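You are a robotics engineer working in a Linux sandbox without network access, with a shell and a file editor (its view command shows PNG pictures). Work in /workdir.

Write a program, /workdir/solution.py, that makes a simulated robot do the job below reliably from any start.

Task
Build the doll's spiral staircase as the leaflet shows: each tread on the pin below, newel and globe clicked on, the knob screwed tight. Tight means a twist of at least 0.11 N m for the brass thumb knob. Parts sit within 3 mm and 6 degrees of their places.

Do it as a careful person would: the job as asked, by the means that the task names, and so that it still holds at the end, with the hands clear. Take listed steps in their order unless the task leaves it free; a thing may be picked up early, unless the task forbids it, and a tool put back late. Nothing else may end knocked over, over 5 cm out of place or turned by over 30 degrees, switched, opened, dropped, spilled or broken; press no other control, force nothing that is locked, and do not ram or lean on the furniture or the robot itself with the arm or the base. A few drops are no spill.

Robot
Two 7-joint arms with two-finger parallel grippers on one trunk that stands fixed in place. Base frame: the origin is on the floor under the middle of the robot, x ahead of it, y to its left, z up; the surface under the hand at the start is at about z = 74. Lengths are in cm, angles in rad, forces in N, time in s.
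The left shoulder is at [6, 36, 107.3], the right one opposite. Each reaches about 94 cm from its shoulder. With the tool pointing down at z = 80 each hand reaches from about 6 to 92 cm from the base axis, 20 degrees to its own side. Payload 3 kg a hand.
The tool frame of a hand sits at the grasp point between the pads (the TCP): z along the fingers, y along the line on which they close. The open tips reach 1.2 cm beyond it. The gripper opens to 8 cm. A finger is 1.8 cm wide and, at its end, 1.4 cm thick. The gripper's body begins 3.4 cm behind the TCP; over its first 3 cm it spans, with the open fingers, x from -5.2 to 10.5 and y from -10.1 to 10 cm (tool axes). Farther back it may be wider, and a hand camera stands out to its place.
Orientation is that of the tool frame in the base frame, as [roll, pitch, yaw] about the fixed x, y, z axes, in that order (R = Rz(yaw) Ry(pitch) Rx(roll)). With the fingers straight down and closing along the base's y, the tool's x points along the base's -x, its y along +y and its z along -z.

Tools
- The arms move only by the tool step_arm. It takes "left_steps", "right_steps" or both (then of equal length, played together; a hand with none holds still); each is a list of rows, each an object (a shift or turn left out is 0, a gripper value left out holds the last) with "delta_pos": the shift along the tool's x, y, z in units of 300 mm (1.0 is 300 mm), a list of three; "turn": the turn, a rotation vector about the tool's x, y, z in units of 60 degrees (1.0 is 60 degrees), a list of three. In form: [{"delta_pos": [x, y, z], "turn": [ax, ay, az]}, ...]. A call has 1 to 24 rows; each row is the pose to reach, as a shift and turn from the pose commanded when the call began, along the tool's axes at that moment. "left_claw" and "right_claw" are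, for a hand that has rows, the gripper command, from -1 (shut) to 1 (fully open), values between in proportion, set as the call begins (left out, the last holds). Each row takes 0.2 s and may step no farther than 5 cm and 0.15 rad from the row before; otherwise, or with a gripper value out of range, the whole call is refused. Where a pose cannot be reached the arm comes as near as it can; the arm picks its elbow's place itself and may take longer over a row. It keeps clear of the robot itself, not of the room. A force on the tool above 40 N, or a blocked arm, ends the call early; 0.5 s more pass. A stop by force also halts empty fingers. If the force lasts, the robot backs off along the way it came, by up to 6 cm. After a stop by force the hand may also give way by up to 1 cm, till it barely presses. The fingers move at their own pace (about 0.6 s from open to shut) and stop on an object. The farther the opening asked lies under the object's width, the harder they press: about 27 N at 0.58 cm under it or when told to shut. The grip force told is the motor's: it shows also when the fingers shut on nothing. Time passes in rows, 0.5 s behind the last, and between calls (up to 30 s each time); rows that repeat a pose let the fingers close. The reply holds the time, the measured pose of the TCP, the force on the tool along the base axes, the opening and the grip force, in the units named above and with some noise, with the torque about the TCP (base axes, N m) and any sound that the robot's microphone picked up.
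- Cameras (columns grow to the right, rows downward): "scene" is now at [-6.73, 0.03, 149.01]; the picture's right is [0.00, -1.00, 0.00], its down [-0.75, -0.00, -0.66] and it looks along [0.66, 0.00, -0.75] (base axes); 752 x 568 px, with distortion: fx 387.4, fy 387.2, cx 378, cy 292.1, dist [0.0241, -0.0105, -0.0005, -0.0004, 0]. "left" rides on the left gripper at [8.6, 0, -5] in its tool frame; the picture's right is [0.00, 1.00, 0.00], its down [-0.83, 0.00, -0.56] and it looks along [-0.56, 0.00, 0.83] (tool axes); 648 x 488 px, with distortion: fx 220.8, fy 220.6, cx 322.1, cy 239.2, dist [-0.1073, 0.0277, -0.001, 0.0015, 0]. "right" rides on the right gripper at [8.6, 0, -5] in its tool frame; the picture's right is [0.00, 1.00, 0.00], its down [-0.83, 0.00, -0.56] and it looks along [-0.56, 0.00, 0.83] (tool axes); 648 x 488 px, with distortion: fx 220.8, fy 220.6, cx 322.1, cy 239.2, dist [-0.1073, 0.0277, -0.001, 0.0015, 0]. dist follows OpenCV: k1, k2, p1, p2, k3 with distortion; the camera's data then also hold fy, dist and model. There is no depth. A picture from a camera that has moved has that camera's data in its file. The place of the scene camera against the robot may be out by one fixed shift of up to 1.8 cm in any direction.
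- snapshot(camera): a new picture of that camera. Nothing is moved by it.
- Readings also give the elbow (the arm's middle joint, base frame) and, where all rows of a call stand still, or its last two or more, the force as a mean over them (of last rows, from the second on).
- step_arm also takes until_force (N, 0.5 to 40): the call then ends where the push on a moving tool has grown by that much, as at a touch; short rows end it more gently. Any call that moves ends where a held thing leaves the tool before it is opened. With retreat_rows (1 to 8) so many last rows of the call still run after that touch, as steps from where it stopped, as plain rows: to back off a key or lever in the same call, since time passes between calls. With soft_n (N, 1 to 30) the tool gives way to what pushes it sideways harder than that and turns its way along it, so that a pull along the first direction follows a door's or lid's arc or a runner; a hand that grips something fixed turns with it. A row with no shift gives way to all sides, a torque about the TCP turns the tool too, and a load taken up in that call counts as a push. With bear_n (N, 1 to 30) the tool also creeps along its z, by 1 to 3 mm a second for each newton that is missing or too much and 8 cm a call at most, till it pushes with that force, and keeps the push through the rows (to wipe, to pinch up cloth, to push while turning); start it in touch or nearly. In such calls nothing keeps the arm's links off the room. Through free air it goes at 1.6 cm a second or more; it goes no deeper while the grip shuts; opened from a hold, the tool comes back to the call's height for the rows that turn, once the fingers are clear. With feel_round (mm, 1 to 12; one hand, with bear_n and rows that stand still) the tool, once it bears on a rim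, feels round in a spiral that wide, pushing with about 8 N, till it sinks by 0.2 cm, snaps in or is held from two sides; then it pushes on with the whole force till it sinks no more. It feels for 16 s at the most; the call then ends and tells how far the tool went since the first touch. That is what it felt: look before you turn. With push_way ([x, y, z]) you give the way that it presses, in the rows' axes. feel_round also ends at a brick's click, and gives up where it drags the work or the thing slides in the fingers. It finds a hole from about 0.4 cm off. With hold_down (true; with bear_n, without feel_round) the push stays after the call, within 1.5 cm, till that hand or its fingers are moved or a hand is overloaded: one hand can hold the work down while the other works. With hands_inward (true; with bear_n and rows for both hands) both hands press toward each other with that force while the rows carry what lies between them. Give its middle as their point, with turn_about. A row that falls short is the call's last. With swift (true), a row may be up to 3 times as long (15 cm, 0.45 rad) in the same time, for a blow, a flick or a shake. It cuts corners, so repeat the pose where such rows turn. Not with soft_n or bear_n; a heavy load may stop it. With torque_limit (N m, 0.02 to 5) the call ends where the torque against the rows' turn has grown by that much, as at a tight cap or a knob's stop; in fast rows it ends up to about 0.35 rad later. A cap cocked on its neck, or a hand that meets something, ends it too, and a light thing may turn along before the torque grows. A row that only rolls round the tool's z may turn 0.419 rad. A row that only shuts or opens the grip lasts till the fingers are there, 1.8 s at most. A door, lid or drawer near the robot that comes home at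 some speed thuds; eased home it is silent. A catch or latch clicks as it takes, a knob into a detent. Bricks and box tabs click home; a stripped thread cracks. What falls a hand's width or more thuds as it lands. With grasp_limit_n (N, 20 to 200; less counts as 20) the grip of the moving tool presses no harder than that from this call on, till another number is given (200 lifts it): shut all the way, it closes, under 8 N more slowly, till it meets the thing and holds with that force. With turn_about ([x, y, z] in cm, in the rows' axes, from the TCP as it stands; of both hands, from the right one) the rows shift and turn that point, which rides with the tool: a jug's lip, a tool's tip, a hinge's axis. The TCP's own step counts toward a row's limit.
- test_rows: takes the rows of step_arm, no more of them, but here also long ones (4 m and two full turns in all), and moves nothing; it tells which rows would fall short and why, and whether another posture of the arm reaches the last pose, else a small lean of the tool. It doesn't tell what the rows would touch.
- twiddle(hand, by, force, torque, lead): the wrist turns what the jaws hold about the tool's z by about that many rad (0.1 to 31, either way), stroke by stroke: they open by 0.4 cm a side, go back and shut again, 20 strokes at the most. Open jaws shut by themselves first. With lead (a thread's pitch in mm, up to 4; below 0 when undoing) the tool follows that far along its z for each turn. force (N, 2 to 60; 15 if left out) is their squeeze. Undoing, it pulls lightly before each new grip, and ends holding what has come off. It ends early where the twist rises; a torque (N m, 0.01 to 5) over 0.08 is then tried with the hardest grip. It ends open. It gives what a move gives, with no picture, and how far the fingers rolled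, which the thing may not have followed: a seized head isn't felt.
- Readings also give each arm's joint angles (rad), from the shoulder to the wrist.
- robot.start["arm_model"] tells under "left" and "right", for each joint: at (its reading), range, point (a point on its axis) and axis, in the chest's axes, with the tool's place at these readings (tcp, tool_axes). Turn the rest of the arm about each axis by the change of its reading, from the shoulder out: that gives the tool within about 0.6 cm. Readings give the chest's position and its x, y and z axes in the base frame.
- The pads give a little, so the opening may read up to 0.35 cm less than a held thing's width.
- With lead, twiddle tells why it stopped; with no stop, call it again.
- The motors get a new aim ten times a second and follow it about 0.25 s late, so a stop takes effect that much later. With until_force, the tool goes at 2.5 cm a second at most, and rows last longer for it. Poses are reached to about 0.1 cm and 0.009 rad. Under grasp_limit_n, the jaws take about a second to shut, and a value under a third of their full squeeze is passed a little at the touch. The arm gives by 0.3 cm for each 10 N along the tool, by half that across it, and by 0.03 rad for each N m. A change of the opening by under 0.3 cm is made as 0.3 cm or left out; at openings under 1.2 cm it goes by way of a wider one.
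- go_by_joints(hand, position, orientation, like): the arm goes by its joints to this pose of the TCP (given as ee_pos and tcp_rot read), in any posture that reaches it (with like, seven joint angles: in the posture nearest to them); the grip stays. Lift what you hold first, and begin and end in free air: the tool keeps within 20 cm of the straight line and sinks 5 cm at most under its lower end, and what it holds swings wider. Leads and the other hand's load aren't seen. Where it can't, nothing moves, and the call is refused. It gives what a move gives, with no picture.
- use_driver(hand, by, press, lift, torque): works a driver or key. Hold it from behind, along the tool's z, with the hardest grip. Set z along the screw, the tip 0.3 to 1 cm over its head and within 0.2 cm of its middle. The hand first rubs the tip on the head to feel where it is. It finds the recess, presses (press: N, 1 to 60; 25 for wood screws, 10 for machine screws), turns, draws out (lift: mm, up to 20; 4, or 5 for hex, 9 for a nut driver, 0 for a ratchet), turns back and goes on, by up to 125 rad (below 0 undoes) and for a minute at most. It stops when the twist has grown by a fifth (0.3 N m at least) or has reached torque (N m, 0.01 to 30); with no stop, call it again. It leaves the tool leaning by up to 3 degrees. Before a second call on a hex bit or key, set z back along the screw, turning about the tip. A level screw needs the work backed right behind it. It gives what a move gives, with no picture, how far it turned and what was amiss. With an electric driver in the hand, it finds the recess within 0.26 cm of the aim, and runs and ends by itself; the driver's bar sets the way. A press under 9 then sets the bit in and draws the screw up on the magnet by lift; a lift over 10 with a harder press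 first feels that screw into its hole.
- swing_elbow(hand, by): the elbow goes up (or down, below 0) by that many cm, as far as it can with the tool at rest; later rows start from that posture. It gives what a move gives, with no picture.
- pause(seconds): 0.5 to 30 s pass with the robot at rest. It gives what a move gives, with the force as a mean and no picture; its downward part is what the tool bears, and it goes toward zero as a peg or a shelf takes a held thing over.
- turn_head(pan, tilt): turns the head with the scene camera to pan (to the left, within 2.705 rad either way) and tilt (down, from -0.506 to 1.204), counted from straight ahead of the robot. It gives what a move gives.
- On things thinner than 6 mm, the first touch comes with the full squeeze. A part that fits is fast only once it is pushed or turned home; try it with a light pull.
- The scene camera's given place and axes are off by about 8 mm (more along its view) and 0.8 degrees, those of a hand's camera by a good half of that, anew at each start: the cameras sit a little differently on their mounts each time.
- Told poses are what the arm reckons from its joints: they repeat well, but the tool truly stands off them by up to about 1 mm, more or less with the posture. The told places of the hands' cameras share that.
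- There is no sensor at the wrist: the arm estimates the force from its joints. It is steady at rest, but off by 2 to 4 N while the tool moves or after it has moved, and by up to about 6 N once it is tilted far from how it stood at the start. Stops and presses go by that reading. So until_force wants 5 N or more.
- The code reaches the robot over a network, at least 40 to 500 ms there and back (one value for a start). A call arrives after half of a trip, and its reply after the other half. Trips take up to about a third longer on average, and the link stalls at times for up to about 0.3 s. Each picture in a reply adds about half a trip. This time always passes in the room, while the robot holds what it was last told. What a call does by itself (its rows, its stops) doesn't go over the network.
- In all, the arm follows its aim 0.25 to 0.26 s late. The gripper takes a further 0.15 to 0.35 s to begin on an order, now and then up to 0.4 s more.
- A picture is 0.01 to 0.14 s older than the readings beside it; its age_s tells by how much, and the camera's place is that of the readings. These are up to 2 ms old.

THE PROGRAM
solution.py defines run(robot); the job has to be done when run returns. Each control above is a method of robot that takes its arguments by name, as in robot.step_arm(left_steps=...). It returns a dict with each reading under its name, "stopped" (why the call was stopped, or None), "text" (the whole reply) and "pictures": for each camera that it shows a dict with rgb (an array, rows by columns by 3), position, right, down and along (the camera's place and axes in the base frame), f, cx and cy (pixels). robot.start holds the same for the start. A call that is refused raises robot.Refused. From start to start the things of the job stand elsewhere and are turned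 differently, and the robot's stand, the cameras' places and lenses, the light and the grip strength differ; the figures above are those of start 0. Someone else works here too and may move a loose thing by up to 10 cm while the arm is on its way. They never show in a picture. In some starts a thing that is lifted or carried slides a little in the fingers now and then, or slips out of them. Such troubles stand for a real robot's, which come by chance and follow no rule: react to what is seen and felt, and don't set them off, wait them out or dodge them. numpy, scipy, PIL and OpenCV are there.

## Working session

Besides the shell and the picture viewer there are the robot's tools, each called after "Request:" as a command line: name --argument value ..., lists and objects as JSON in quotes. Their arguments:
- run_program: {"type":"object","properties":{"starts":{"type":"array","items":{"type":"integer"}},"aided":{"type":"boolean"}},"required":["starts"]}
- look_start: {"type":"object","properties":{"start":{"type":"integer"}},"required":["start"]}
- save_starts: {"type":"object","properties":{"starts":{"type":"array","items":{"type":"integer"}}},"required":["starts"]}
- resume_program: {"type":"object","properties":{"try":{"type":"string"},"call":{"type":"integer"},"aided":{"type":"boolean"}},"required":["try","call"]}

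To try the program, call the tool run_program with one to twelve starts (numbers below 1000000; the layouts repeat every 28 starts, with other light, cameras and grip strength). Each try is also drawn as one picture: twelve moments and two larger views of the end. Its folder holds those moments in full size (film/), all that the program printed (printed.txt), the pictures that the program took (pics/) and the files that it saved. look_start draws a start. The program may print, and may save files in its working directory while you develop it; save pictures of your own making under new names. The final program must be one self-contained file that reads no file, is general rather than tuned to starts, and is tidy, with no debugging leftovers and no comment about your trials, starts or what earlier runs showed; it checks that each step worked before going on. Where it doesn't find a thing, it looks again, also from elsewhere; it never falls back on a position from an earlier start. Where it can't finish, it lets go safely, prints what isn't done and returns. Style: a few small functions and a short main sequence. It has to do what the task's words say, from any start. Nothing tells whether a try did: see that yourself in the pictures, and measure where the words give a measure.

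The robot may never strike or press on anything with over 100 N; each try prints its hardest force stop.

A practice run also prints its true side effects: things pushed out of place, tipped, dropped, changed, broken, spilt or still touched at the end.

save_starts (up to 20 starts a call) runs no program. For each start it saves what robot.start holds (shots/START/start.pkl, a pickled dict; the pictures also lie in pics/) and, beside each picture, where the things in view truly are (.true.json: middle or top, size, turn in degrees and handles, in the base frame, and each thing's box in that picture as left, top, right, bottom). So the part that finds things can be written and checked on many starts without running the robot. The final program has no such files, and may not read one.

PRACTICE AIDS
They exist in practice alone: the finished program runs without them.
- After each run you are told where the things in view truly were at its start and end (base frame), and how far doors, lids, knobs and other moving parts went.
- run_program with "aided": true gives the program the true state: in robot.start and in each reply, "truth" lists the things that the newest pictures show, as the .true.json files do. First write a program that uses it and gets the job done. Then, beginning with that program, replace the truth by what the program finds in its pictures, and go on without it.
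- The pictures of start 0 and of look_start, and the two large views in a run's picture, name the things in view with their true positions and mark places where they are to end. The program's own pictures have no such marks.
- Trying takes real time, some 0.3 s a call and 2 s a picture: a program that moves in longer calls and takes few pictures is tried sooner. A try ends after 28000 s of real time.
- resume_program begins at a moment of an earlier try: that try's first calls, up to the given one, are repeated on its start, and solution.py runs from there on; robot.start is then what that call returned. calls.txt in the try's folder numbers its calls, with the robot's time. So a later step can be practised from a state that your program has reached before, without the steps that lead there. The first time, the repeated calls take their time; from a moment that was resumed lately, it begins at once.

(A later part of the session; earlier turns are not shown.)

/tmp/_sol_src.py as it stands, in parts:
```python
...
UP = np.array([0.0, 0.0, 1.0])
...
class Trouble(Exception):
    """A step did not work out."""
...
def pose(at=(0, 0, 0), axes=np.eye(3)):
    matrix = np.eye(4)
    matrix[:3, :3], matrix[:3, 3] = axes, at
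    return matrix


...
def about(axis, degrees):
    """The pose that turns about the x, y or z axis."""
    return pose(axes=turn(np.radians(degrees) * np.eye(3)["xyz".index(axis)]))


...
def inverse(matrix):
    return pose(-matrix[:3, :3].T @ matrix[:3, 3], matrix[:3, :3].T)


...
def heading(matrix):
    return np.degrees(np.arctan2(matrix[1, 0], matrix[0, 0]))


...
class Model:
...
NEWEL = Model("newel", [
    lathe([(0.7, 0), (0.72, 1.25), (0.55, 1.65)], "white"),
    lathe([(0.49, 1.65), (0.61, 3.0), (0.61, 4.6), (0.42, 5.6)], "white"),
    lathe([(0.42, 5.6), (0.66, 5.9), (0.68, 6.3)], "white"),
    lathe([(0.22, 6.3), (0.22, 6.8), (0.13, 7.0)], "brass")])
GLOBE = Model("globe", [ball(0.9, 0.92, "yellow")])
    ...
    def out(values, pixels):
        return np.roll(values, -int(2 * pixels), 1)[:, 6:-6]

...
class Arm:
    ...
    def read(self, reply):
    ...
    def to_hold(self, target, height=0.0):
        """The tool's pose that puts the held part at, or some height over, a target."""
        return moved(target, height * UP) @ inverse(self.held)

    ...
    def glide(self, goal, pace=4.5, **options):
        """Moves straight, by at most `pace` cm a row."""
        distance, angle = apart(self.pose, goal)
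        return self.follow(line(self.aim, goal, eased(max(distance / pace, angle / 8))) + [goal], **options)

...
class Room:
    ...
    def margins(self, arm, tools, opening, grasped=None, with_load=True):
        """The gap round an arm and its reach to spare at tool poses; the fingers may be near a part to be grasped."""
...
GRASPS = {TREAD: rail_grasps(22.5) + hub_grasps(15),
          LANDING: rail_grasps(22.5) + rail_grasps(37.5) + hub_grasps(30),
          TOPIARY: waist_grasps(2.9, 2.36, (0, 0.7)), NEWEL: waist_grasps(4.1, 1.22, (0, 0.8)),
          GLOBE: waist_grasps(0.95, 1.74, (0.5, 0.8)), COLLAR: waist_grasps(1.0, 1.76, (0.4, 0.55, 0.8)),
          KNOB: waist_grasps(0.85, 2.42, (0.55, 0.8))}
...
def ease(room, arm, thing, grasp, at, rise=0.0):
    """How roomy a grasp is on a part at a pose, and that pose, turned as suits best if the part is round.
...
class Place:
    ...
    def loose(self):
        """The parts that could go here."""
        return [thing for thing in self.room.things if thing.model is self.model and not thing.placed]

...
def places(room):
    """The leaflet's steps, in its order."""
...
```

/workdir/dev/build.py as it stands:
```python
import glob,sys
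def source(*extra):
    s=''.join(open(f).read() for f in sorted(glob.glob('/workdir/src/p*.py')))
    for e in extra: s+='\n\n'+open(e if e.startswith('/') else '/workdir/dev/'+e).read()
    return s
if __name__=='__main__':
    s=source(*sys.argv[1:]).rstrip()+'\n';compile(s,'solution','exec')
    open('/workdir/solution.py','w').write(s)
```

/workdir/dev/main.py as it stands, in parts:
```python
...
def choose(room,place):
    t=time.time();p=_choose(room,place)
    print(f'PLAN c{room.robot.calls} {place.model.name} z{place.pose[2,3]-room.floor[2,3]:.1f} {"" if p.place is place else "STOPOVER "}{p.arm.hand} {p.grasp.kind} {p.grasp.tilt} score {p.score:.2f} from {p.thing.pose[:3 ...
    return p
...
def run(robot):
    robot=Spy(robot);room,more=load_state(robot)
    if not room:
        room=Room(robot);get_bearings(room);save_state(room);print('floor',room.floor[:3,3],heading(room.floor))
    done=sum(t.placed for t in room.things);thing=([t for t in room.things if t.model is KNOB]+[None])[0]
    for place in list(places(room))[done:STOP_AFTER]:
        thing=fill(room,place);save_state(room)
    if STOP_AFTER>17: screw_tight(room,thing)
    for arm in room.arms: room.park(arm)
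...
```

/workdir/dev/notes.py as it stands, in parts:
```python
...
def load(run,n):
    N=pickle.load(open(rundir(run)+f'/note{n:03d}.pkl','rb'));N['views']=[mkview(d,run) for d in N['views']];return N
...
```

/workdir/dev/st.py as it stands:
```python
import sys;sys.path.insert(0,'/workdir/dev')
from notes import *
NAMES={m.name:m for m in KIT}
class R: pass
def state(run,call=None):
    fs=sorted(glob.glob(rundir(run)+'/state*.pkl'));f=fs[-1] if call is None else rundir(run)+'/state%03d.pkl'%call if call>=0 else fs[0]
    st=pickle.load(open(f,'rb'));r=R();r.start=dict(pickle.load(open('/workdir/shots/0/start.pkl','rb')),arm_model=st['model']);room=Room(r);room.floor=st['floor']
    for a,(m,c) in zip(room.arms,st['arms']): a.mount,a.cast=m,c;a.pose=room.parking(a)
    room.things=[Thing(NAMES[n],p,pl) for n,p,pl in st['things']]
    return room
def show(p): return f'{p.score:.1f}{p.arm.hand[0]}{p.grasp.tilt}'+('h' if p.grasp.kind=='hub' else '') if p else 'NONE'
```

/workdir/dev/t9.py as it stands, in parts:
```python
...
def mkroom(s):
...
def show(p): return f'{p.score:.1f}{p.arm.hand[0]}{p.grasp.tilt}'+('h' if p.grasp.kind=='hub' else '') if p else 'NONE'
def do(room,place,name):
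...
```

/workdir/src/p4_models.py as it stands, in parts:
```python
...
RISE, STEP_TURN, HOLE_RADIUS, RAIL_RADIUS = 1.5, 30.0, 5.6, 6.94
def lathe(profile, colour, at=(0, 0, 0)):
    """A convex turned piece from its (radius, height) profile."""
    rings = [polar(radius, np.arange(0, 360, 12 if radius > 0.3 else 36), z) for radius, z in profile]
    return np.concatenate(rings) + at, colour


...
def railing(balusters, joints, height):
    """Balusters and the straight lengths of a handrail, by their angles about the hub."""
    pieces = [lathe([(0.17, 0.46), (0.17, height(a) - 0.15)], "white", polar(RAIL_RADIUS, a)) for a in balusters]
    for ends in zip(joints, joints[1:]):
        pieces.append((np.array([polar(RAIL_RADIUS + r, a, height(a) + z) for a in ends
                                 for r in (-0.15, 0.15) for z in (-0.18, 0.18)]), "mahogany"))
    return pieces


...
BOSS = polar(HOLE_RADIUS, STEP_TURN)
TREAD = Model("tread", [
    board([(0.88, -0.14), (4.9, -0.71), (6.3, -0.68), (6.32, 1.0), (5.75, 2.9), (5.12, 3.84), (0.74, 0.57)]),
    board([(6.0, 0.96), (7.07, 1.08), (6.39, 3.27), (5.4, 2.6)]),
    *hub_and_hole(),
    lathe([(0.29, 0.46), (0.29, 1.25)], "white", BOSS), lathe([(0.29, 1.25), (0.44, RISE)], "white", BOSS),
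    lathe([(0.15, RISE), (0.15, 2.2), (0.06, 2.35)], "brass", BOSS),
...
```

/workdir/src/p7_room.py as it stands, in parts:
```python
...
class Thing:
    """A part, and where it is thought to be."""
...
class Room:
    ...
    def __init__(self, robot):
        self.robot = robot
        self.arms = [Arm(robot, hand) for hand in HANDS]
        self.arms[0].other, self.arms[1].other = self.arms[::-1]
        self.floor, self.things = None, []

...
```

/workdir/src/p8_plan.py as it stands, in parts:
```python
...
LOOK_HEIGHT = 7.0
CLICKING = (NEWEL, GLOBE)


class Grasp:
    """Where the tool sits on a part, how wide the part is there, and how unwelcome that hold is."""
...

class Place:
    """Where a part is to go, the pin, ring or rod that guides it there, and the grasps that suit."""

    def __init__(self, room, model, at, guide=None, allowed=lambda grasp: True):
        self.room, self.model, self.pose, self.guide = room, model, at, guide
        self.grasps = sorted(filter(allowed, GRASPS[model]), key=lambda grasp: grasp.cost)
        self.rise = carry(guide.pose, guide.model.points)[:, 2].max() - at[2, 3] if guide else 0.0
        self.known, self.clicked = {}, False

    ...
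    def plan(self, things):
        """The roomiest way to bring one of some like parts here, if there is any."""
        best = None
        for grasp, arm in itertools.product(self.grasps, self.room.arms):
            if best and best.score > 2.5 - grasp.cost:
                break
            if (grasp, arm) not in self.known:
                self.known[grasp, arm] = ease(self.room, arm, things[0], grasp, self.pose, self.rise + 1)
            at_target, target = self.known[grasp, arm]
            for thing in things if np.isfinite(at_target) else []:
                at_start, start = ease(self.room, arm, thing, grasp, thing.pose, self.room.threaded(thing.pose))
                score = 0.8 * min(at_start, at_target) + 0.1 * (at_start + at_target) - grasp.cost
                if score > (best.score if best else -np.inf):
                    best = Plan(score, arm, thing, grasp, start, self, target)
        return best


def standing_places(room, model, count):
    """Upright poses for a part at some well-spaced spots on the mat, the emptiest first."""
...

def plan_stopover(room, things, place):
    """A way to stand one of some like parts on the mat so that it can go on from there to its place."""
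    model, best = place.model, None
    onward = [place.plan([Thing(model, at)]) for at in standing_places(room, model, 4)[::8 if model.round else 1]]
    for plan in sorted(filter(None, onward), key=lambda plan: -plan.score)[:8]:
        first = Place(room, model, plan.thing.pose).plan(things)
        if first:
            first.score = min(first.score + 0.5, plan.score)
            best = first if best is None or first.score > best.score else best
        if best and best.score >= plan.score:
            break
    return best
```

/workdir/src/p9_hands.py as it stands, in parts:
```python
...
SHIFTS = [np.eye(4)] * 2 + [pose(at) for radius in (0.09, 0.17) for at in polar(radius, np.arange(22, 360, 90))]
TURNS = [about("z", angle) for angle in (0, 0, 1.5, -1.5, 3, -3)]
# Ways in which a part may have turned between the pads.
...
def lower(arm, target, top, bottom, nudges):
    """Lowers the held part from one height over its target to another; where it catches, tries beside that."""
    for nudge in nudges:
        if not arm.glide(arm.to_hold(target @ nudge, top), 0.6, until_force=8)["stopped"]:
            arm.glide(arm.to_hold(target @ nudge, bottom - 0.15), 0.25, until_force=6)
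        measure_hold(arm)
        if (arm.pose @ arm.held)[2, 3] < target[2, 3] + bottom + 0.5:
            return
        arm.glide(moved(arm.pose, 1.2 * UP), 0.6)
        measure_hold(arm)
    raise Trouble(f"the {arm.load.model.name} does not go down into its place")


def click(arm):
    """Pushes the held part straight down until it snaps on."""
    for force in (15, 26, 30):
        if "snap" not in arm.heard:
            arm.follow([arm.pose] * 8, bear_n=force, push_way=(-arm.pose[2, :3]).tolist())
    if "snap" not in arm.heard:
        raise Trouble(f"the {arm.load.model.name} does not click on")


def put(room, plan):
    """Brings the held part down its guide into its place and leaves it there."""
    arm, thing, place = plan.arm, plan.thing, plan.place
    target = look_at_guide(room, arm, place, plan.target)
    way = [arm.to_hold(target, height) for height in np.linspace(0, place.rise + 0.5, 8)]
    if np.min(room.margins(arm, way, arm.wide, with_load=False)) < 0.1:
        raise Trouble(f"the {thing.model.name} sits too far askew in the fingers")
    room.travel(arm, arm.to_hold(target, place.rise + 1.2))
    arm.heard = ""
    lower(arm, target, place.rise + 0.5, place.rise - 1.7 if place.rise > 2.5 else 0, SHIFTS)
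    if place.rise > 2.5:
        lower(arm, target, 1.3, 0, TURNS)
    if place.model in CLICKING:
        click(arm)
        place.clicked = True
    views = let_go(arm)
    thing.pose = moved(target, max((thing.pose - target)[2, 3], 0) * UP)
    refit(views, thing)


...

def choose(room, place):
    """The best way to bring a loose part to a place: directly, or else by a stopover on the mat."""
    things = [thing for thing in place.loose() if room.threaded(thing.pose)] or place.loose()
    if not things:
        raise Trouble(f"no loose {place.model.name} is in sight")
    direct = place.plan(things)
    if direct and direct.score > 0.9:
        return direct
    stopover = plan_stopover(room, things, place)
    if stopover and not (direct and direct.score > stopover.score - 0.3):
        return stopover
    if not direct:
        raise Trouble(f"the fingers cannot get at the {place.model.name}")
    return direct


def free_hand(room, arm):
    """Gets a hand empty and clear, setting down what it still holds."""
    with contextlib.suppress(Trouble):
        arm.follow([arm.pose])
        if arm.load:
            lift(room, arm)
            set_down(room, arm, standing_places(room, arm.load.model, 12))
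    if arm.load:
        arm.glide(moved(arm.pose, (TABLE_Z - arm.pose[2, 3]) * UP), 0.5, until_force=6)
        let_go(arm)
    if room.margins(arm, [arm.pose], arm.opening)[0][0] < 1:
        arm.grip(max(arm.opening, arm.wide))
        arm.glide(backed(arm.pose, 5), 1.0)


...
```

```bash
cd /workdir; python - <<'E'
import json,collections
C=collections.Counter()
for s in range(28):
    for t in json.load(open(f'/workdir/shots/{s}/pics/000_scene.true.json'))['things']:
        C[(t['name'],tuple(t['size']),t.get('tilt'),tuple(t.get('foot_top_z',())),t['centre'][2])]+=1
for k,v in sorted(C.items(),key=lambda e:-e[1])[:16]: print(v,k)
E
grep -n "RISE\|MAT_HEIGHT\|FLOOR_HEIGHT" src/*
```

```text
278 ('stair tread', (8.1, 4.8, 7.5), 0, (74.9, 82.4), 78.7)
28 ('newel post', (1.4, 1.4, 7.0), 0, (74.9, 81.9), 78.4)
24 ('wooden collar', (1.8, 1.8, 2.0), 0, (74.9, 76.9), 75.9)
23 ('wide landing', (8.1, 7.0, 7.6), 0, (74.9, 82.5), 78.7)
20 ('tiny bay topiary', (2.4, 2.4, 5.1), 0, (74.9, 80.0), 77.4)
19 ('brass thumb knob', (2.5, 2.5, 2.6), 0, (74.9, 77.5), 76.2)
7 ('tiny bay topiary', (2.4, 2.4, 5.1), 0, (74.0, 79.1), 76.5)
5 ('brass thumb knob', (2.5, 2.5, 2.6), 0, (74.0, 76.6), 75.3)
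2 ('wooden collar', (1.8, 1.8, 2.0), 0, (74.0, 76.0), 75.0)
2 ('wooden collar', (1.8, 1.8, 2.0), 90, (73.7, 76.0), 74.8)
2 ('brass thumb knob', (2.5, 2.5, 2.6), 34, (73.5, 77.5), 75.5)
1 ('stair tread', (8.1, 4.8, 7.5), 10, (73.9, 83.0), 78.5)
1 ('stair tread', (8.1, 4.8, 7.5), 18, (73.8, 82.7), 78.2)
1 ('stair tread', (8.1, 4.8, 7.5), 19, (73.0, 82.8), 77.9)
1 ('stair tread', (8.1, 4.8, 7.5), 18, (73.3, 82.8), 78.0)
1 ('stair tread', (8.1, 4.8, 7.5), 17, (73.8, 82.7), 78.2)
src/p3_floor.py:4:FLOOR_HEIGHT = 2.4
src/p3_floor.py:16:    middle = shift(65, 0, table_z + FLOOR_HEIGHT)
src/p4_models.py:9:RISE, STEP_TURN, HOLE_RADIUS, RAIL_RADIUS = 1.5, 30.0, 5.6, 6.94
src/p4_models.py:28:    return 5.75 + RISE * degrees / STEP_TURN
src/p4_models.py:42:            lathe([(0.93, 0), (0.93, RISE)], "white"), lathe([(0.37, RISE)], "shade")]
src/p4_models.py:74:    lathe([(0.29, 0.46), (0.29, 1.25)], "white", BOSS), lathe([(0.29, 1.25), (0.44, RISE)], "white", BOSS),
src/p4_models.py:75:    lathe([(0.15, RISE), (0.15, 2.2), (0.06, 2.35)], "brass", BOSS),
src/p7_room.py:5:TABLE_Z, MAT_HEIGHT = 74.0, 0.9
src/p7_room.py:66:        below = np.where(chequer(flat) != 0, 0, FLOOR_HEIGHT - MAT_HEIGHT * on_mat)
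src/p8_plan.py:117:    spots = carry(room.floor, [(x, y, MAT_HEIGHT - FLOOR_HEIGHT) for x in (-15.5, -11, -6, 0) for y in range(-30, 31, 3)
src/p9_hands.py:174:        seat = rod @ shift(z=RISE * step) @ about("z", 180 + STEP_TURN * step)
src/p9_hands.py:176:    yield Place(room, COLLAR, rod @ shift(z=12 * RISE), tip)
src/p9_hands.py:177:    yield Place(room, KNOB, rod @ shift(z=12 * RISE + 2), tip, lambda grasp: abs(grasp.tilt) <= 45)
```

```bash
cd /workdir; python - <<'E'
import re
def sub(f,a,b,n=1):
    s=open(f).read();assert a in s,(f,a);open(f,'w').write(s.replace(a,b))
sub('src/p3_floor.py','FLOOR_HEIGHT = 2.4','FLOOR_HEIGHT = 2.3')
f='src/p4_models.py'
sub(f,'= 1.5, 30.0','= 1.6, 30.0')
s=open(f).read().replace('0.46)','0.5)');open(f,'w').write(s)
sub(f,'(0.29, 1.25)','(0.29, 1.35)')
sub(f,'lathe([(0.15, RISE), (0.15, 2.2), (0.06, 2.35)]','lathe([(0.16, RISE), (0.16, 2.3), (0.06, 2.45)]')
sub(f,'for z in (-0.18, 0.18)','for z in (-0.17, 0.17)')
f='src/p9_hands.py'
sub(f,'''TURNS = [about("z", angle) for angle in (0, 0, 1.5, -1.5, 3, -3)]''','''TURNS = (0, 0, -1.5, 1.5, -3, 3)''')
sub(f,'target[2, 3] + bottom + 0.5:','target[2, 3] + bottom + 0.33:')
sub(f,'''        lower(arm, target, 1.3, 0, TURNS)
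''','''        bearing = pin_bearing(room, place)
        lower(arm, target, 1.3, 0, [about("z", bearing + angle) for angle in TURNS])
        arm.glide(arm.to_hold(target), 0.25, until_force=6)
''')
sub(f,'''def click(arm):''','''def pin_bearing(room, place):
    """How far round from a tread's seat the pin below stands, since each tread tips a little in its play."""
    stairs = [thing.pose for thing in room.things if thing.placed and thing.model is TREAD]
    if not stairs or place.model.round:
        return 0.0
    x, y, _ = (inverse(place.pose) @ max(stairs, key=lambda at: at[2, 3]))[:3, :3] @ (BOSS + RISE * UP)
    return np.clip(np.degrees(np.arctan2(y, x)), -3, 3)


def click(arm):''')
E
grep -n "0\.5)" src/p4_models.py; echo "STOP_AFTER=16" > /tmp/stop16.py; python dev/build.py devhooks.py main.py /tmp/stop16.py
```

```text
24:    return np.array([(x, y, z) for x, y in corners for z in (0.0, 0.5)]), colour
33:    pieces = [lathe([(0.17, 0.5), (0.17, height(a) - 0.15)], "white", polar(RAIL_RADIUS, a)) for a in balusters]
41:    return [lathe([(0.23, 0.5)], "shade", (HOLE_RADIUS, 0, 0)),
74:    lathe([(0.29, 0.5), (0.29, 1.35)], "white", BOSS), lathe([(0.29, 1.35), (0.44, RISE)], "white", BOSS),
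```

Request:
resume_program --try "018_start0" --call 685

```text
start 0: the program crashed; ended at 2658 s after 638 calls; force stops 0; side effects: none; picture: runs/020_start0/film.png
truly, at the start (base frame, cm): stair tread middle [48.5, 18.1, 78.7], turned -17.0 degrees; stair tread middle [62.2, -34.1, 78.7], turned -79.0 degrees; stair tread middle [49.1, 31.5, 78.7], turned -83.0 degrees; stair tread middle [48.8, -27.2, 78.7], turned 23.0 degrees; stair tread middle [59.2, 20.9, 78.7], turned -105.0 degrees; stair tread middle [58.3, -14.0, 78.7], turned -63.0 degrees; stair tread middle [58.6, 40.5, 78.7], turned 178.0 degrees; stair tread middle [44.2, -38.3, 78.5], turned 64.0 degrees; stair tread middle [68.8, 18.2, 78.7], turned 16.0 degrees; stair tread middle [69.3, -14.6, 78.7], turned 71.0 degrees; stair tread middle [70.9, 32.4, 78.7], turned 60.0 degrees; wide landing middle [71.6, -33.2, 78.7], turned -109.0 degrees; wooden collar middle [53.3, 4.2, 75.9], turned -150.0 degrees; tiny bay topiary middle [59.3, -24.0, 77.4], turned -22.0 degrees; brass thumb knob middle [59.1, 33.1, 76.2], turned 56.0 degrees; newel post middle [48.8, 1.4, 78.4], turned -90.0 degrees
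truly, at the end (base frame, cm): stair tread middle [67.8, -1.2, 84.7], turned -89.0 degrees; stair tread middle [68.2, 4.9, 91.2], turned 31.0 degrees; stair tread middle [69.1, -0.1, 86.3], turned -59.0 degrees; stair tread middle [63.0, 0.5, 80.1], turned 179.0 degrees; stair tread middle [69.7, 1.7, 87.9], turned -29.0 degrees; stair tread middle [66.5, 5.5, 92.8], turned 60.0 degrees; stair tread middle [65.9, -1.6, 83.2], turned -120.0 degrees; stair tread middle [64.2, -1.0, 81.6], turned -150.0 degrees; stair tread middle [69.4, 3.5, 89.5], turned 0.0 degrees; stair tread middle [69.3, -14.6, 78.7], turned 71.0 degrees; stair tread middle [64.7, 5.2, 94.4], turned 90.0 degrees; wide landing middle [71.6, -33.2, 78.7], turned -109.0 degrees; wooden collar middle [53.3, 4.2, 75.9], turned -150.0 degrees; tiny bay topiary middle [72.4, 9.7, 78.8], turned -161.0 degrees; brass thumb knob middle [59.1, 33.1, 76.2], turned 56.0 degrees; newel post middle [57.7, 4.6, 79.8], turned -151.0 degrees
not get at the tread; looking again
STOCK c1018 lacks [] col[53.3, 4.2, 76.1] kno[59.1, 33.1, 76.3] tre[69.4, -14.6, 78.8] lan[71.6, -33.2, 78.8]
   TROUBLE c1018 the fingers cannot get at the tread
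the fingers cannot get at the tread; looking again
STOCK c1061 lacks [] col[53.3, 4.2, 76.1] kno[59.1, 33.1, 76.3] tre[69.4, -14.6, 78.8] lan[71.6, -33.1, 78.8]
   TROUBLE c1061 the fingers cannot get at the tread
the fingers cannot get at the tread; looking again
STOCK c1105 lacks [] col[53.3, 4.2, 76.0] kno[59.1, 33.1, 76.3] tre[69.4, -14.6, 78.8] lan[71.6, -33.2, 78.8]
   TROUBLE c1105 the fingers cannot get at the tread
the fingers cannot get at the tread; looking again
STOCK c1148 lacks [] col[53.3, 4.2, 76.1] kno[59.1, 33.1, 76.3] tre[69.3, -14.6, 78.8] lan[71.6, -33.2, 78.8]
   TROUBLE c1148 the fingers cannot get at the tread
the fingers cannot get at the tread; looking again
STOCK c1191 lacks [] col[53.3, 4.2, 76.1] kno[59.1, 33.1, 76.3] tre[69.4, -14.6, 78.8] lan[71.6, -33.1, 78.8]
   TROUBLE c1191 the fingers cannot get at the tread
the fingers cannot get at the tread; looking again
STOCK c1236 lacks [] col[53.3, 4.2, 76.1] kno[59.1, 33.1, 76.3] tre[69.4, -14.6, 78.8] lan[71.6, -33.2, 78.8]
   TROUBLE c1236 the fingers cannot get at the tread
the fingers cannot get at the tread; looking again
STOCK c1280 lacks [] col[53.3, 4.2, 76.1] kno[59.1, 33.1, 76.3] tre[69.4, -14.6, 78.8] lan[71.6, -33.2, 78.8]
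   TROUBLE c1280 the fingers cannot get at the tread
the fingers cannot get at the tread; looking again
STOCK c1323 lacks [] col[53.3, 4.2, 76.1] kno[59.1, 33.1, 76.3] tre[69.3, -14.6, 78.8] lan[71.6, -33.1, 78.8]
   TROUBLE c1323 the fingers cannot get at the tread
the fingers cannot get at the tread; looking again
   TROUBLE c1323 the tread could not be put in its place
Traceback (most recent call last):
  File "solution.py", line 1508, in run
    thing=fill(room,place);save_state(room)
  File "solution.py", line 1524, in fill
    def fill(room,place): FLOOR[0]=room.floor;return _fill(room,place)
                                                     ~~~~~^^^^^^^^^^^^
  File "solution.py", line 1432, in fill
    raise Trouble(f"the {place.model.name} could not be put in its place")
<run_path>.Trouble: the tread could not be put in its place
```

```bash
cd /workdir; head -62 runs/020_start0/printed.txt | cut -c1-190
```

```text
PLAN c685 tread z8.0 right rail 55 score 2.35 from [ 46.8 -26.3  75.1] lean 0 (0s)
[155] c692 refit tread at [ 46.84 -26.43  75.09] [0.  0.  0.1] d [ 0.02 -0.11  0.01] [ 0.   0.  -0.5] q 0.56
[156] c694 refit tread at [ 46.86 -26.44  75.09] [ 0.  -0.1  0.1] d [ 0.02 -0.   -0.  ] [ 0.  -0.1 -0. ] q 0.58
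[157] c701 hold tread d [-0.12 -0.08 -0.03] [ 2.   1.  -0.6] q 0.40 w [3.27, 2.7, 20.74, 1.2, 0.7, -28.3] g 0.32
[158] c701 look_at_guide rod tip at [66.15  1.87 98.69] [0. 0. 0.] d [-0.12 -0.11 -0.01] [ 0.  0. -0.] q 0.69
   STOP 704 step_arm stopped in row 14 (right
[159] c705 hold tread d [ 0.23 -0.21 -0.16] [ 1.  -0.1  1.8] q 0.55 w [0.52, -0.03, 21.35, 0.7, 2.1, -30.5] g 0.32
[160] c707 hold tread d [-0.11  0.15  0.14] [-0.9  0.  -0.9] q 0.54 w [0.55, 0.03, 22.34, 0.4, 0.9, -30.7] g 0.32
[161] c710 hold tread d [ 0.07 -0.01 -0.01] [-0.  0.  0.] q 0.54 w [0.66, -0.13, 20.4, -0.1, -0.1, -29.8] g 0.32
[162] c714 hold tread d [ 0.01 -0.06  0.04] [0.3 0.5 0.5] q 0.39 w [0.65, -0.14, 7.94, 0.7, 0.4, -29.5] g 0.32
[163] c720 refit tread at [66.13  1.87 84.55] [  0.9   2.3 -28.9] d [-0.02 -0.    0.1 ] [0.9 2.3 1.1] q 0.43
STATE call 721 time 1508.1
PLAN c721 tread z9.6 left rail 55 score 2.42 from [66.3 15.8 75.1] lean 0 (0s)
[164] c727 refit tread at [66.23 15.98 75.06] [-0.3 -0.3 16. ] d [-0.05  0.14  0.  ] [-0.3 -0.3 -0.4] q 0.55
[165] c729 refit tread at [66.22 16.   75.05] [-0.1 -0.4 16. ] d [-0.01  0.02 -0.01] [ 0.1 -0.1 -0. ] q 0.56
[166] c736 hold tread d [0.13 0.14 0.1 ] [ 0.8 -0.1 -1.5] q 0.49 w [1.61, 3.43, 20.87, -0.4, 0.9, 1.3] g 0.36
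[167] c736 look_at_guide rod tip at [66.26  2.09 98.7 ] [-0. -0.  0.] d [-0.01  0.11 -0.01] [-0. -0. -0.] q 0.67
[168] c740 hold tread d [-0.02  0.02  0.01] [-0.2  0.2  0.3] q 0.47 w [0.8, 0.14, 20.42, -0.1, -0.1, -0.1] g 0.36
[169] c744 hold tread d [ 0.08  0.12 -0.03] [ 0.  -0.6 -1.4] q 0.41 w [0.72, 0.14, 9.51, 0.4, 1.1, 1.6] g 0.36
[170] c750 refit tread at [66.22  2.11 86.13] [-0.   2.1 -0.2] d [-0.04  0.01  0.07] [-0.1  2.1 -0.2] q 0.44
STATE call 751 time 1570.2
PLAN c751 tread z11.2 right rail 55 score 1.55 from [ 60.1 -31.3  75.1] lean 0 (1s)
[171] c757 refit tread at [ 60.16 -31.26  75.1 ] [ -0.1   0.6 -78.6] d [0.03 0.05 0.02] [-0.1  0.6  0.2] q 0.52
[172] c759 refit tread at [ 60.2  -31.23  75.08] [ -0.1   0.3 -78.9] d [ 0.04  0.02 -0.01] [-0.  -0.3 -0.3] q 0.53
[173] c768 hold tread d [0.14 0.09 0.04] [ 0.6 -0.6 -1. ] q 0.50 w [-0.19, 3.42, 20.8, 0.1, 0.9, 31.1] g 0.36
[174] c768 look_at_guide rod tip at [66.12  2.07 98.69] [-0.  0.  0.] d [-0.15  0.09 -0.01] [-0.  0.  0.] q 0.69
[175] c772 hold tread d [ 0.06  0.07 -0.01] [-0.2 -0.1 -0.5] q 0.39 w [0.62, 0.06, 20.45, -0.3, 0.4, 30.1] g 0.36
[176] c775 hold tread d [ 0.04  0.01 -0.03] [ 0.   0.  -0.1] q 0.36 w [0.62, 0.04, 11.22, -0.3, 0.1, 29.7] g 0.36
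[177] c781 refit tread at [66.08  2.05 87.77] [-1.8  1.5 30.3] d [-0.03 -0.02  0.1 ] [-1.8  1.5  0.3] q 0.38
STATE call 782 time 1636.8
PLAN c782 tread z12.8 right rail 30 score 2.15 from [ 55.6 -11.9  75.1] lean 0 (1s)
[178] c786 refit tread at [ 55.62 -11.82  75.11] [  0.1   0.4 -63.1] d [-0.02  0.07  0.04] [ 0.1  0.4 -0. ] q 0.48
[179] c788 refit tread at [ 55.62 -11.84  75.11] [  0.2   0.3 -62.9] d [-0.01 -0.02 -0.  ] [ 0.1 -0.1  0.2] q 0.48
[180] c797 hold tread d [ 0.22  0.12 -0.02] [-0.  -0.5 -2.8] q 0.44 w [-1.71, 2.44, 20.87, -1.3, 0.9, 62.3] g 0.38
[181] c797 look_at_guide rod tip at [66.17  2.08 98.71] [ 0. -0.  0.] d [-0.1   0.1   0.01] [ 0. -0. -0.] q 0.75
[182] c801 hold tread d [ 0.07 -0.   -0.09] [-0.  -0.4  0.2] q 0.46 w [0.7, 0.06, 20.54, -0.1, 0.3, 60.0] g 0.38
   STOP 803 step_arm stopped in row 9 (right 
[183] c804 hold tread d [0.01 0.16 0.02] [-0.7 -0.8 -1.5] q 0.31 w [0.65, -0.01, 13.26, -1.2, 0.9, 61.1] g 0.38
[184] c806 hold tread d [ 0.02 -0.08 -0.08] [ 0.6 -0.1  0.6] q 0.29 w [0.7, 0.01, 14.52, -0.4, 0.9, 60.8] g 0.38
[185] c809 hold tread d [-0.03  0.22  0.03] [-1.6 -0.2 -1.4] q 0.31 w [0.59, -0.05, 12.68, -1.9, 0.5, 60.7] g 0.38
[186] c815 refit tread at [66.1   1.97 89.36] [-2.5  0.7 59.4] d [-0.07 -0.12  0.11] [-2.5  0.7 -0.6] q 0.40
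STATE call 816 time 1705.2
PLAN c816 tread z14.4 left rail 15 score 2.57 from [70.7 29.  75. ] lean 0 (0s)
[187] c822 refit tread at [70.69 28.99 75.06] [ 0.  -0.2 60.2] d [-0.01 -0.01  0.03] [ 0.  -0.2 -0.5] q 0.63
[188] c824 refit tread at [70.69 29.01 75.07] [ 0.  -0.5 60.2] d [0.   0.02 0.01] [ 0.  -0.3  0. ] q 0.61
[189] c832 hold tread d [-0.09 -0.35 -0.36] [ 3.   1.5 -0.9] q 0.49 w [-2.47, 0.66, 21.05, -2.9, 0.2, 91.5] g 0.31
[190] c832 look_at_guide rod tip at [66.19  2.01 98.69] [-0.  0.  0.] d [-0.08  0.03 -0.01] [-0.  0.  0.] q 0.53
[191] c836 hold tread d [ 0.02  0.   -0.07] [-0.3  0.1 -0.6] q 0.46 w [0.76, 0.04, 20.52, 0.3, 0.3, 90.8] g 0.29
   STOP 838 step_arm stopped in row 12 (left 
[192] c839 hold tread d [-0.07 -0.06 -0.11] [ 0.4 -1.7 -0.4] q 0.40 w [0.8, 0.03, 14.5, 0.3, -1.6, 89.7] g 0.31
[193] c845 refit tread at [66.27  1.94 90.96] [-2.2 -0.1 90.3] d [ 0.08 -0.07  0.08] [-2.2 -0.1  0.3] q 0.44
STATE call 846 time 1763.0
   TROUBLE c846 the fingers cannot get at the tread
the fingers cannot get at the tread; looking again
STOCK c888 lacks [] col[53.3, 4.2, 76.1] kno[59.1, 33.1, 76.3] tre[69.4, -14.6, 78.8] lan[71.6, -33.2, 78.8]
   TROUBLE c888 the fingers cannot get at the tread
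the fingers cannot get at the tread; looking again
STOCK c932 lacks [] col[53.3, 4.2, 76.1] kno[59.1, 33.1, 76.3] tre[69.4, -14.6, 78.8] lan[71.6, -33.2, 78.8]
   TROUBLE c932 the fingers cannot get at the tread
the fingers cannot get at the tread; looking again
STOCK c975 lacks [] col[53.3, 4.2, 76.0] kno[59.1, 33.1, 76.3] tre[69.4, -14.6, 78.8] lan[71.6, -33.2, 78.8]
   TROUBLE c975 the fingers cannot get at the tread
```

```bash
cd /workdir; cat dev/t9.py; cat > /tmp/q.py <<'E'
import sys;sys.path.insert(0,'/workdir/dev')
from st import *
room=state('020');P=list(places(room))[13];t=P.loose()[0];print(t.pose[:3,3],heading(t.pose))
for arm in room.arms:
    for g in GRASPS[TREAD]:
        a=ease(room,arm,t,g,t.pose)[0];b=ease(room,arm,t,g,P.pose,P.rise+1)[0]
        m=room.margins(arm,[t.pose@g.pose],g.opening) 
        if np.isfinite(a) or np.isfinite(b): print(arm.hand,g.kind,g.tilt,round(heading(g.pose)),'%.2f %.2f'%(a,b))
E
python /tmp/q.py
```

```text
import sys;sys.path.insert(0,'/workdir/dev')
from data import *
class R: pass
def mkroom(s):
    r=R();r.start=pickle.load(open(f'/workdir/shots/{s}/start.pkl','rb'));room=Room(r)
    T={}
    for f in glob.glob(f'/workdir/shots/{s}/pics/*.true.json'):
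        for t in json.load(open(f))['things']: T[(t['name'],tuple(t['centre']))]=t
    T=[t for t in T.values() if t['name'] in MODELS]
    c=spot_floor(View(r.start['pictures']['scene']),74)[1][:3,3]
    room.floor=shift(55.4+5*round((c[0]-55.4)/5),7+5*round((c[1]-7)/5),76.4)
    room.things=[Thing(MODELS[t['name']],true_pose(t)) for t in T]
    for t in room.things: t.pose[2,3]=room.level(t.cloud[t.model.cloud[:,2]<.1]).max()
    for a in room.arms:a.pose=room.parking(a)
    return room
def show(p): return f'{p.score:.1f}{p.arm.hand[0]}{p.grasp.tilt}'+('h' if p.grasp.kind=='hub' else '') if p else 'NONE'
def do(room,place,name):
    th=[t for t in room.things if t.model is place.model and not t.placed]
    if not th: room.things.append(Thing(place.model,place.pose,True));return ''
    p=place.plan(th);o=name+':'
    if not p or p.score<.9:
        q=plan_stopover(room,th,place)
        if q and (not p or q.score>p.score+.3):
            q.thing.pose=q.target;o+='('+show(q)+')';p=place.plan([q.thing])
    t=p.thing if p else th[0];t.pose=place.pose;t.placed=True
    return o+show(p)
if __name__=='__main__':
  for s in map(int,sys.argv[1:]):
    room=mkroom(s);t0=time.time();out=[]
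    for n,place in zip('top new glo 0 1 2 3 4 5 6 7 8 9 10 11 col knob'.split(),places(room)): out.append(do(room,place,n))
    print(s,room.floor[:2,3],' '.join(out),round(time.time()-t0),flush=True)
[ 69.795 -17.957  75.049] 71.47144806121415
left rail -55 -67 -inf 2.60
left rail -45 -67 -inf 2.71
left rail -30 -67 -inf 2.73
left rail -15 -67 -inf 2.75
left rail 0 -67 -inf 2.75
left rail 15 -67 -inf 2.74
left rail 30 -67 -inf 2.73
left rail 45 -67 -inf 2.74
left rail 55 -67 -inf 2.74
left rail 65 -67 -inf 2.75
left rail -30 112 -inf 1.68
left rail -15 112 -inf 2.29
left rail 0 112 -inf 2.68
left rail 15 112 -inf 2.71
left rail 30 112 -inf 2.73
left rail 45 112 -inf 2.71
left rail 55 112 -inf 2.69
left rail 65 112 -inf 2.23
right rail -15 -67 -inf 1.99
right rail 0 -67 -inf 2.22
right rail 15 -67 -inf 2.01
right rail -45 112 -inf 2.64
right rail -30 112 -inf 2.70
right rail -15 112 -inf 2.73
right rail 0 112 -inf 2.68
right rail 15 112 -inf 1.99
right hub 40 15 -inf 1.46
right hub -40 -165 -inf 1.46
```

```bash
cd /workdir; python - <<'E'
def sub(f,a,b,n=1):
    s=open(f).read();assert a in s,(f,a);open(f,'w').write(s.replace(a,b))
f='src/p8_plan.py'
s=open(f).read();s=s[:s.index('def plan_stopover')]+'''def plan_stopover(room, things, onward):
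    """A way to stand one of some like parts on the mat, at a spot that `onward` scores well."""
    model, best = things[0].model, None
    spots = [(onward(Thing(model, at)), at) for at in standing_places(room, model, 4)[::8 if model.round else 1]]
    for score, at in sorted(spots, key=lambda spot: -spot[0])[:8]:
        if score <= score_of(best):
            break
        plan = Place(room, model, at).plan(things)
        if plan:
            plan.score = min(plan.score + 0.5, score)
            best = max(best, plan, key=score_of)
    return best


def plan_way(room, things, place):
    """The best way to bring one of some like parts to a place: directly, or by a stopover on the mat."""
    direct = place.plan(things)
    if score_of(direct) > 0.9:
        return direct
    stopover = plan_stopover(room, things, lambda thing: score_of(place.plan([thing])))
    return stopover if score_of(stopover) > score_of(direct) + 0.3 else direct


def access(room, thing):
    """How roomy it will be to pick a part up once the staircase stands, up to a value that is ample."""
    finished, best = copy.copy(room), -np.inf
    finished.things = room.finished
    for grasp, arm in itertools.product(sorted(GRASPS[thing.model], key=lambda grasp: grasp.cost), room.arms):
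        if best < min(AMPLE, 2.7 - grasp.cost):
            best = max(best, ease(finished, arm, thing, grasp, thing.pose)[0] - grasp.cost)
    return min(best, AMPLE)


def plan_aside(room, things):
    """A way to move the first of some parts that allows it to a spot where it is easy to get at."""
    for thing in things:
        plan = plan_stopover(room, [thing], lambda moved_thing: access(room, moved_thing))
        if score_of(plan) > SCANT + 0.2:
            return plan
    return None


def choose(room, place):
    """The next move toward filling a place; parts that the staircase would shut in go first."""
    if not place.loose():
        raise Trouble(f"no loose {place.model.name} is in sight")
    threaded = [thing for thing in place.loose() if room.threaded(thing.pose)]
    later = {thing: access(room, thing) for thing in room.things if not thing.placed}
    plan = threaded and plan_way(room, threaded, place)
    if not plan and place.model is TREAD:
        plan = plan_aside(room, [thing for thing in later if thing.model is not TREAD and later[thing] < SCANT])
    for limit in (SCANT, AMPLE, np.inf):
        things = [thing for thing in place.loose() if later[thing] < limit]
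        if things and score_of(plan) < 0.9:
            plan = max(plan or None, plan_way(room, things, place), key=score_of)
    neighbours = [thing for thing in later if thing.model is not place.model]
    neighbours.sort(key=lambda thing: min(np.linalg.norm(thing.middle - other.middle) for other in place.loose()))
    plan = plan or plan_aside(room, neighbours[:3])
    if not plan:
        raise Trouble(f"the fingers cannot get at the {place.model.name}")
    return plan


'''
s=s.replace('''class Place:''','''def score_of(plan):
    return plan.score if plan else -np.inf


class Place:''').replace('if score > (best.score if best else -np.inf):','if score > score_of(best):').replace('''CLICKING = (NEWEL, GLOBE)
''','''CLICKING = (NEWEL, GLOBE)
# Scores of a grasp: about the gap round the hand in cm, and up to 1 more for reach to spare.
SCANT, AMPLE = 1.2, 2.1
''')
open(f,'w').write(s)
f='src/p9_hands.py'
s=open(f).read();a=s.index('def choose');b=s.index('def free_hand');open(f,'w').write(s[:a]+s[b:])
sub('src/p7_room.py','self.floor, self.things = None, []','self.floor, self.things, self.finished = None, [], []')
sub('dev/main.py','    done=sum(','    room.finished=[Thing(p.model,p.pose) for p in places(room)]\n    done=sum(')
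sub('dev/main.py','''{"" if p.place is place else "STOPOVER "}''','''{"" if p.place is place else "STOPOVER "+p.thing.model.name+" "}''')
sub('dev/st.py','    return room','    room.finished=[Thing(p.model,p.pose) for p in places(room)]\n    return room')
s=open('dev/t9.py').read();s=s[:s.index('def do(')].replace('76.4)','76.3)')+'''def do(room,place,name):
    if not place.loose(): room.things.append(Thing(place.model,place.pose,True));return ''
    o=name+':'
    for _ in range(6):
        try: p=choose(room,place)
        except Trouble:
            t=place.loose()[0];t.pose=place.pose;t.placed=True;return o+'NONE'
        p.thing.pose=p.target
        if p.place is place: p.thing.placed=True;return o+show(p)
        o+='('+p.thing.model.name[:3]+show(p)+')'
    return o+'LOOP'
if __name__=='__main__':
  for s in map(int,sys.argv[1:]):
    room=mkroom(s);t0=time.time();out=[];room.finished=[Thing(p.model,p.pose) for p in places(room)]
    for n,place in zip('top new glo 0 1 2 3 4 5 6 7 8 9 10 11 col knob'.split(),places(room)): out.append(do(room,place,n))
    print(s,room.floor[:2,3],' '.join(out),round(time.time()-t0),flush=True)
'''
open('dev/t9.py','w').write(s)
E
export OMP_NUM_THREADS=1 OPENBLAS_NUM_THREADS=1; (timeout 550 python dev/t9.py 0 2 4 6 8 10 12 14 16 18 20 22 24 26 > /tmp/e.txt 2>&1 &) ; timeout 550 python dev/t9.py 1 3 5 7 9 11 13 15 17 19 21 23 25 27; sleep 5; cat /tmp/e.txt
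```

```text
1 [60.4  2. ] top:2.5l0 new:2.7l0  0:(tre1.7l20h)2.4r55 1:2.4r55 2:2.4l55 3:2.4l55 4:1.8l45 5:2.4r55 6:2.4l55 7:1.1r45 8:2.5r45 9:2.6l30 10:2.7l30 11:2.6r45 col:1.8l0 knob:2.1r0 28
3 [55.4  7. ] top:2.0l0 new:2.5l0  0:2.4r55 1:2.3r55 2:2.3l55 3:2.3l55 4:2.3l55 5:1.8l45 6:2.4l55 7:1.8l55 8:2.4l45 9:2.6l30 10:2.6l30 11:2.6r45 col:1.8r0 knob:2.1r0 15
5 [70.4  2. ] top:(top1.4r0)1.4l0 new:2.7l0  0:2.4r55 1:2.4r55 2:2.4l55 3:2.3l55 4:1.2r55 5:1.2l45 6:2.4l55 7:1.5r55 8:2.4r45 9:2.6r30 10:2.1l55 11:2.0r30 col:1.6l0 knob:1.8l0 19
7 [75.4  2. ] top:1.4l-30 new:2.7l0  0:2.3r55 1:2.0r55 2:2.4l55 3:2.0l55 4:1.6r55 5:1.6r55 6:2.2l55 7:1.5l65 8:1.4r30 9:2.0r30 10:1.6r0 11:2.4r45 col:0.9l0 knob:1.6l15 19
9 [55.4 -8. ] top:2.4l0 new:2.7l0  0:(tre2.4l0h)2.4r55 1:2.3r55 2:2.4l55 3:2.3l55 4:2.1r55 5:2.0r55 6:2.4l55 7:2.4r55 8:2.5r45 9:2.6r30 10:2.1l15 11:2.7r30 col:1.9r0 knob:2.1l0 19
11 [70.4 -8. ] top:0.9l15 new:2.7l0  0:(tre2.5l30)2.4r55 1:2.4r55 2:2.3l55 3:1.7l55 4:2.4r55 5:(tre2.4r30)2.4r55 6:2.5l65 7:2.3r55 8:2.5l45 9:2.6r30 10:2.5r0 11:2.6r45 col:1.2r15 knob:2.1r0 34
13 [75.4  2. ] top:0.6l15 new:2.7l0  0:(tre2.3l0)(tre2.3l45)2.3r55 1:2.4r55 2:2.4r55 3:2.0l55 4:1.6r55 5:1.6r55 6:2.3l65 7:1.6l65 8:2.1l30 9:2.2r30 10:2.1r-15 11:2.6r45 col:0.9l0 knob:1.6l15 27
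15 [65.4  2. ] top:(top1.7r0)1.7l0 new:2.7l0  0:(tre2.4r30)2.4r55 1:2.4r55 2:2.4l55 3:2.4l55 4:2.0l55 5:1.8l45 6:2.2l55 7:2.2r55 8:2.5r45 9:2.6r30 10:2.7l30 11:2.5r15 col:1.8l0 knob:2.1l0 21
0 [65.4  2. ] top:(top2.1r0)2.1l0 new:2.7l0  0:(tre2.4l30)2.4r55 1:2.4r55 2:2.4l55 3:2.3l55 4:2.0l55 5:2.3r55 6:2.4l55 7:2.3r65 8:2.4l45 9:2.6l15 10:1.9r15 11:2.3r15 col:(col0.9r-30)1.8l0 knob:2.1l0 399
2 [65.4  7. ] top:(top1.3r0)1.3l15 new:2.7l0  0:1.0l45 1:2.4r55 2:2.3l55 3:2.2l55 4:2.1l55 5:1.9r55 6:2.4l55 7:1.8r65 8:2.4r45 9:2.5l30 10:2.6l30 11:2.5r15 col:1.8l0 knob:2.1l0 20
4 [70.4 -8. ] top:1.4l-30 new:2.7l0  0:(tre1.6l45)2.4r55 1:2.4r55 2:2.4r55 3:1.6l55 4:2.4r55 5:2.3r55 6:2.5l65 7:1.7r45 8:2.5l45 9:2.5l15 10:2.1r15 11:2.7r30 col:1.8r0 knob:2.1r0 26
6 [ 65.4 -13. ] top:1.3r30 new:2.7l0  0:(tre2.4r15)2.4r55 1:2.4r55 2:2.3l55 3:1.6l55 4:1.9r55 5:1.7r45 6:2.4r55 7:2.4r55 8:2.5l45 9:2.6l30 10:2.2r0 11:2.5r0 col:1.8r0 knob:1.8r0 29
8 [60.4 -3. ] top:1.8l0 new:2.7l0  0:2.4r55 1:2.4r55 2:2.4l55 3:2.2l55 4:2.3r55 5:2.3r55 6:2.4l55 7:2.4r55 8:2.4r45 9:2.7l30 10:2.7l30 11:2.7r30 col:1.8l0 knob:2.1l0 14
10 [60.4  2. ] top:1.9l0 new:2.7l0  0:(kno1.7r0)(tre2.1l30)2.4r55 1:2.4r55 2:2.4l55 3:2.4l55 4:2.4l55 5:2.3r55 6:2.4l55 7:1.7r45 8:2.5r45 9:2.5r30 10:2.5l0 11:2.4r45 col:1.9l0 knob:2.2l0 29
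```

```bash
cd /workdir; export OMP_NUM_THREADS=1 OPENBLAS_NUM_THREADS=1; (timeout 300 python dev/t9.py 0 12 14 16 18 20 22 24 26 > /tmp/e.txt 2>&1 &) ; timeout 300 python dev/t9.py 17 19 21 23 25 27; sleep 60; cat /tmp/e.txt; top -bn1 | head -12
```

```text
top - 22:47:00 up  6:07,  0 users,  load average: 0.74, 1.55, 1.18
Tasks: 78 total, 1 running, 77 sleep, 0 d-sleep, 0 stopped, 0 zombie
%Cpu(s):  2.4 us,  0.0 sy,  0.0 ni, 97.6 id,  0.0 wa,  0.0 hi,  0.0 si,  0.0 st 
MiB Mem :   3984.7 total,   3635.5 free,    339.9 used,    232.2 buff/cache     
MiB Swap:      0.0 total,      0.0 free,      0.0 used.   3644.8 avail Mem 

  PID USER      PR  NI    VIRT    RES    SHR S  %CPU  %MEM     TIME+ COMMAND
    1 root      10 -10   65356  13328   9968 S   0.0   0.3   0:55.90 process_a+
    2 root      20   0       0      0      0 S   0.0   0.0   0:00.00 kthreadd
    3 root      20   0       0      0      0 S   0.0   0.0   0:00.00 pool_work+
    4 root       0 -20       0      0      0 I   0.0   0.0   0:00.00 kworker/R+
    5 root       0 -20       0      0      0 I   0.0   0.0   0:00.00 kworker/R+
```

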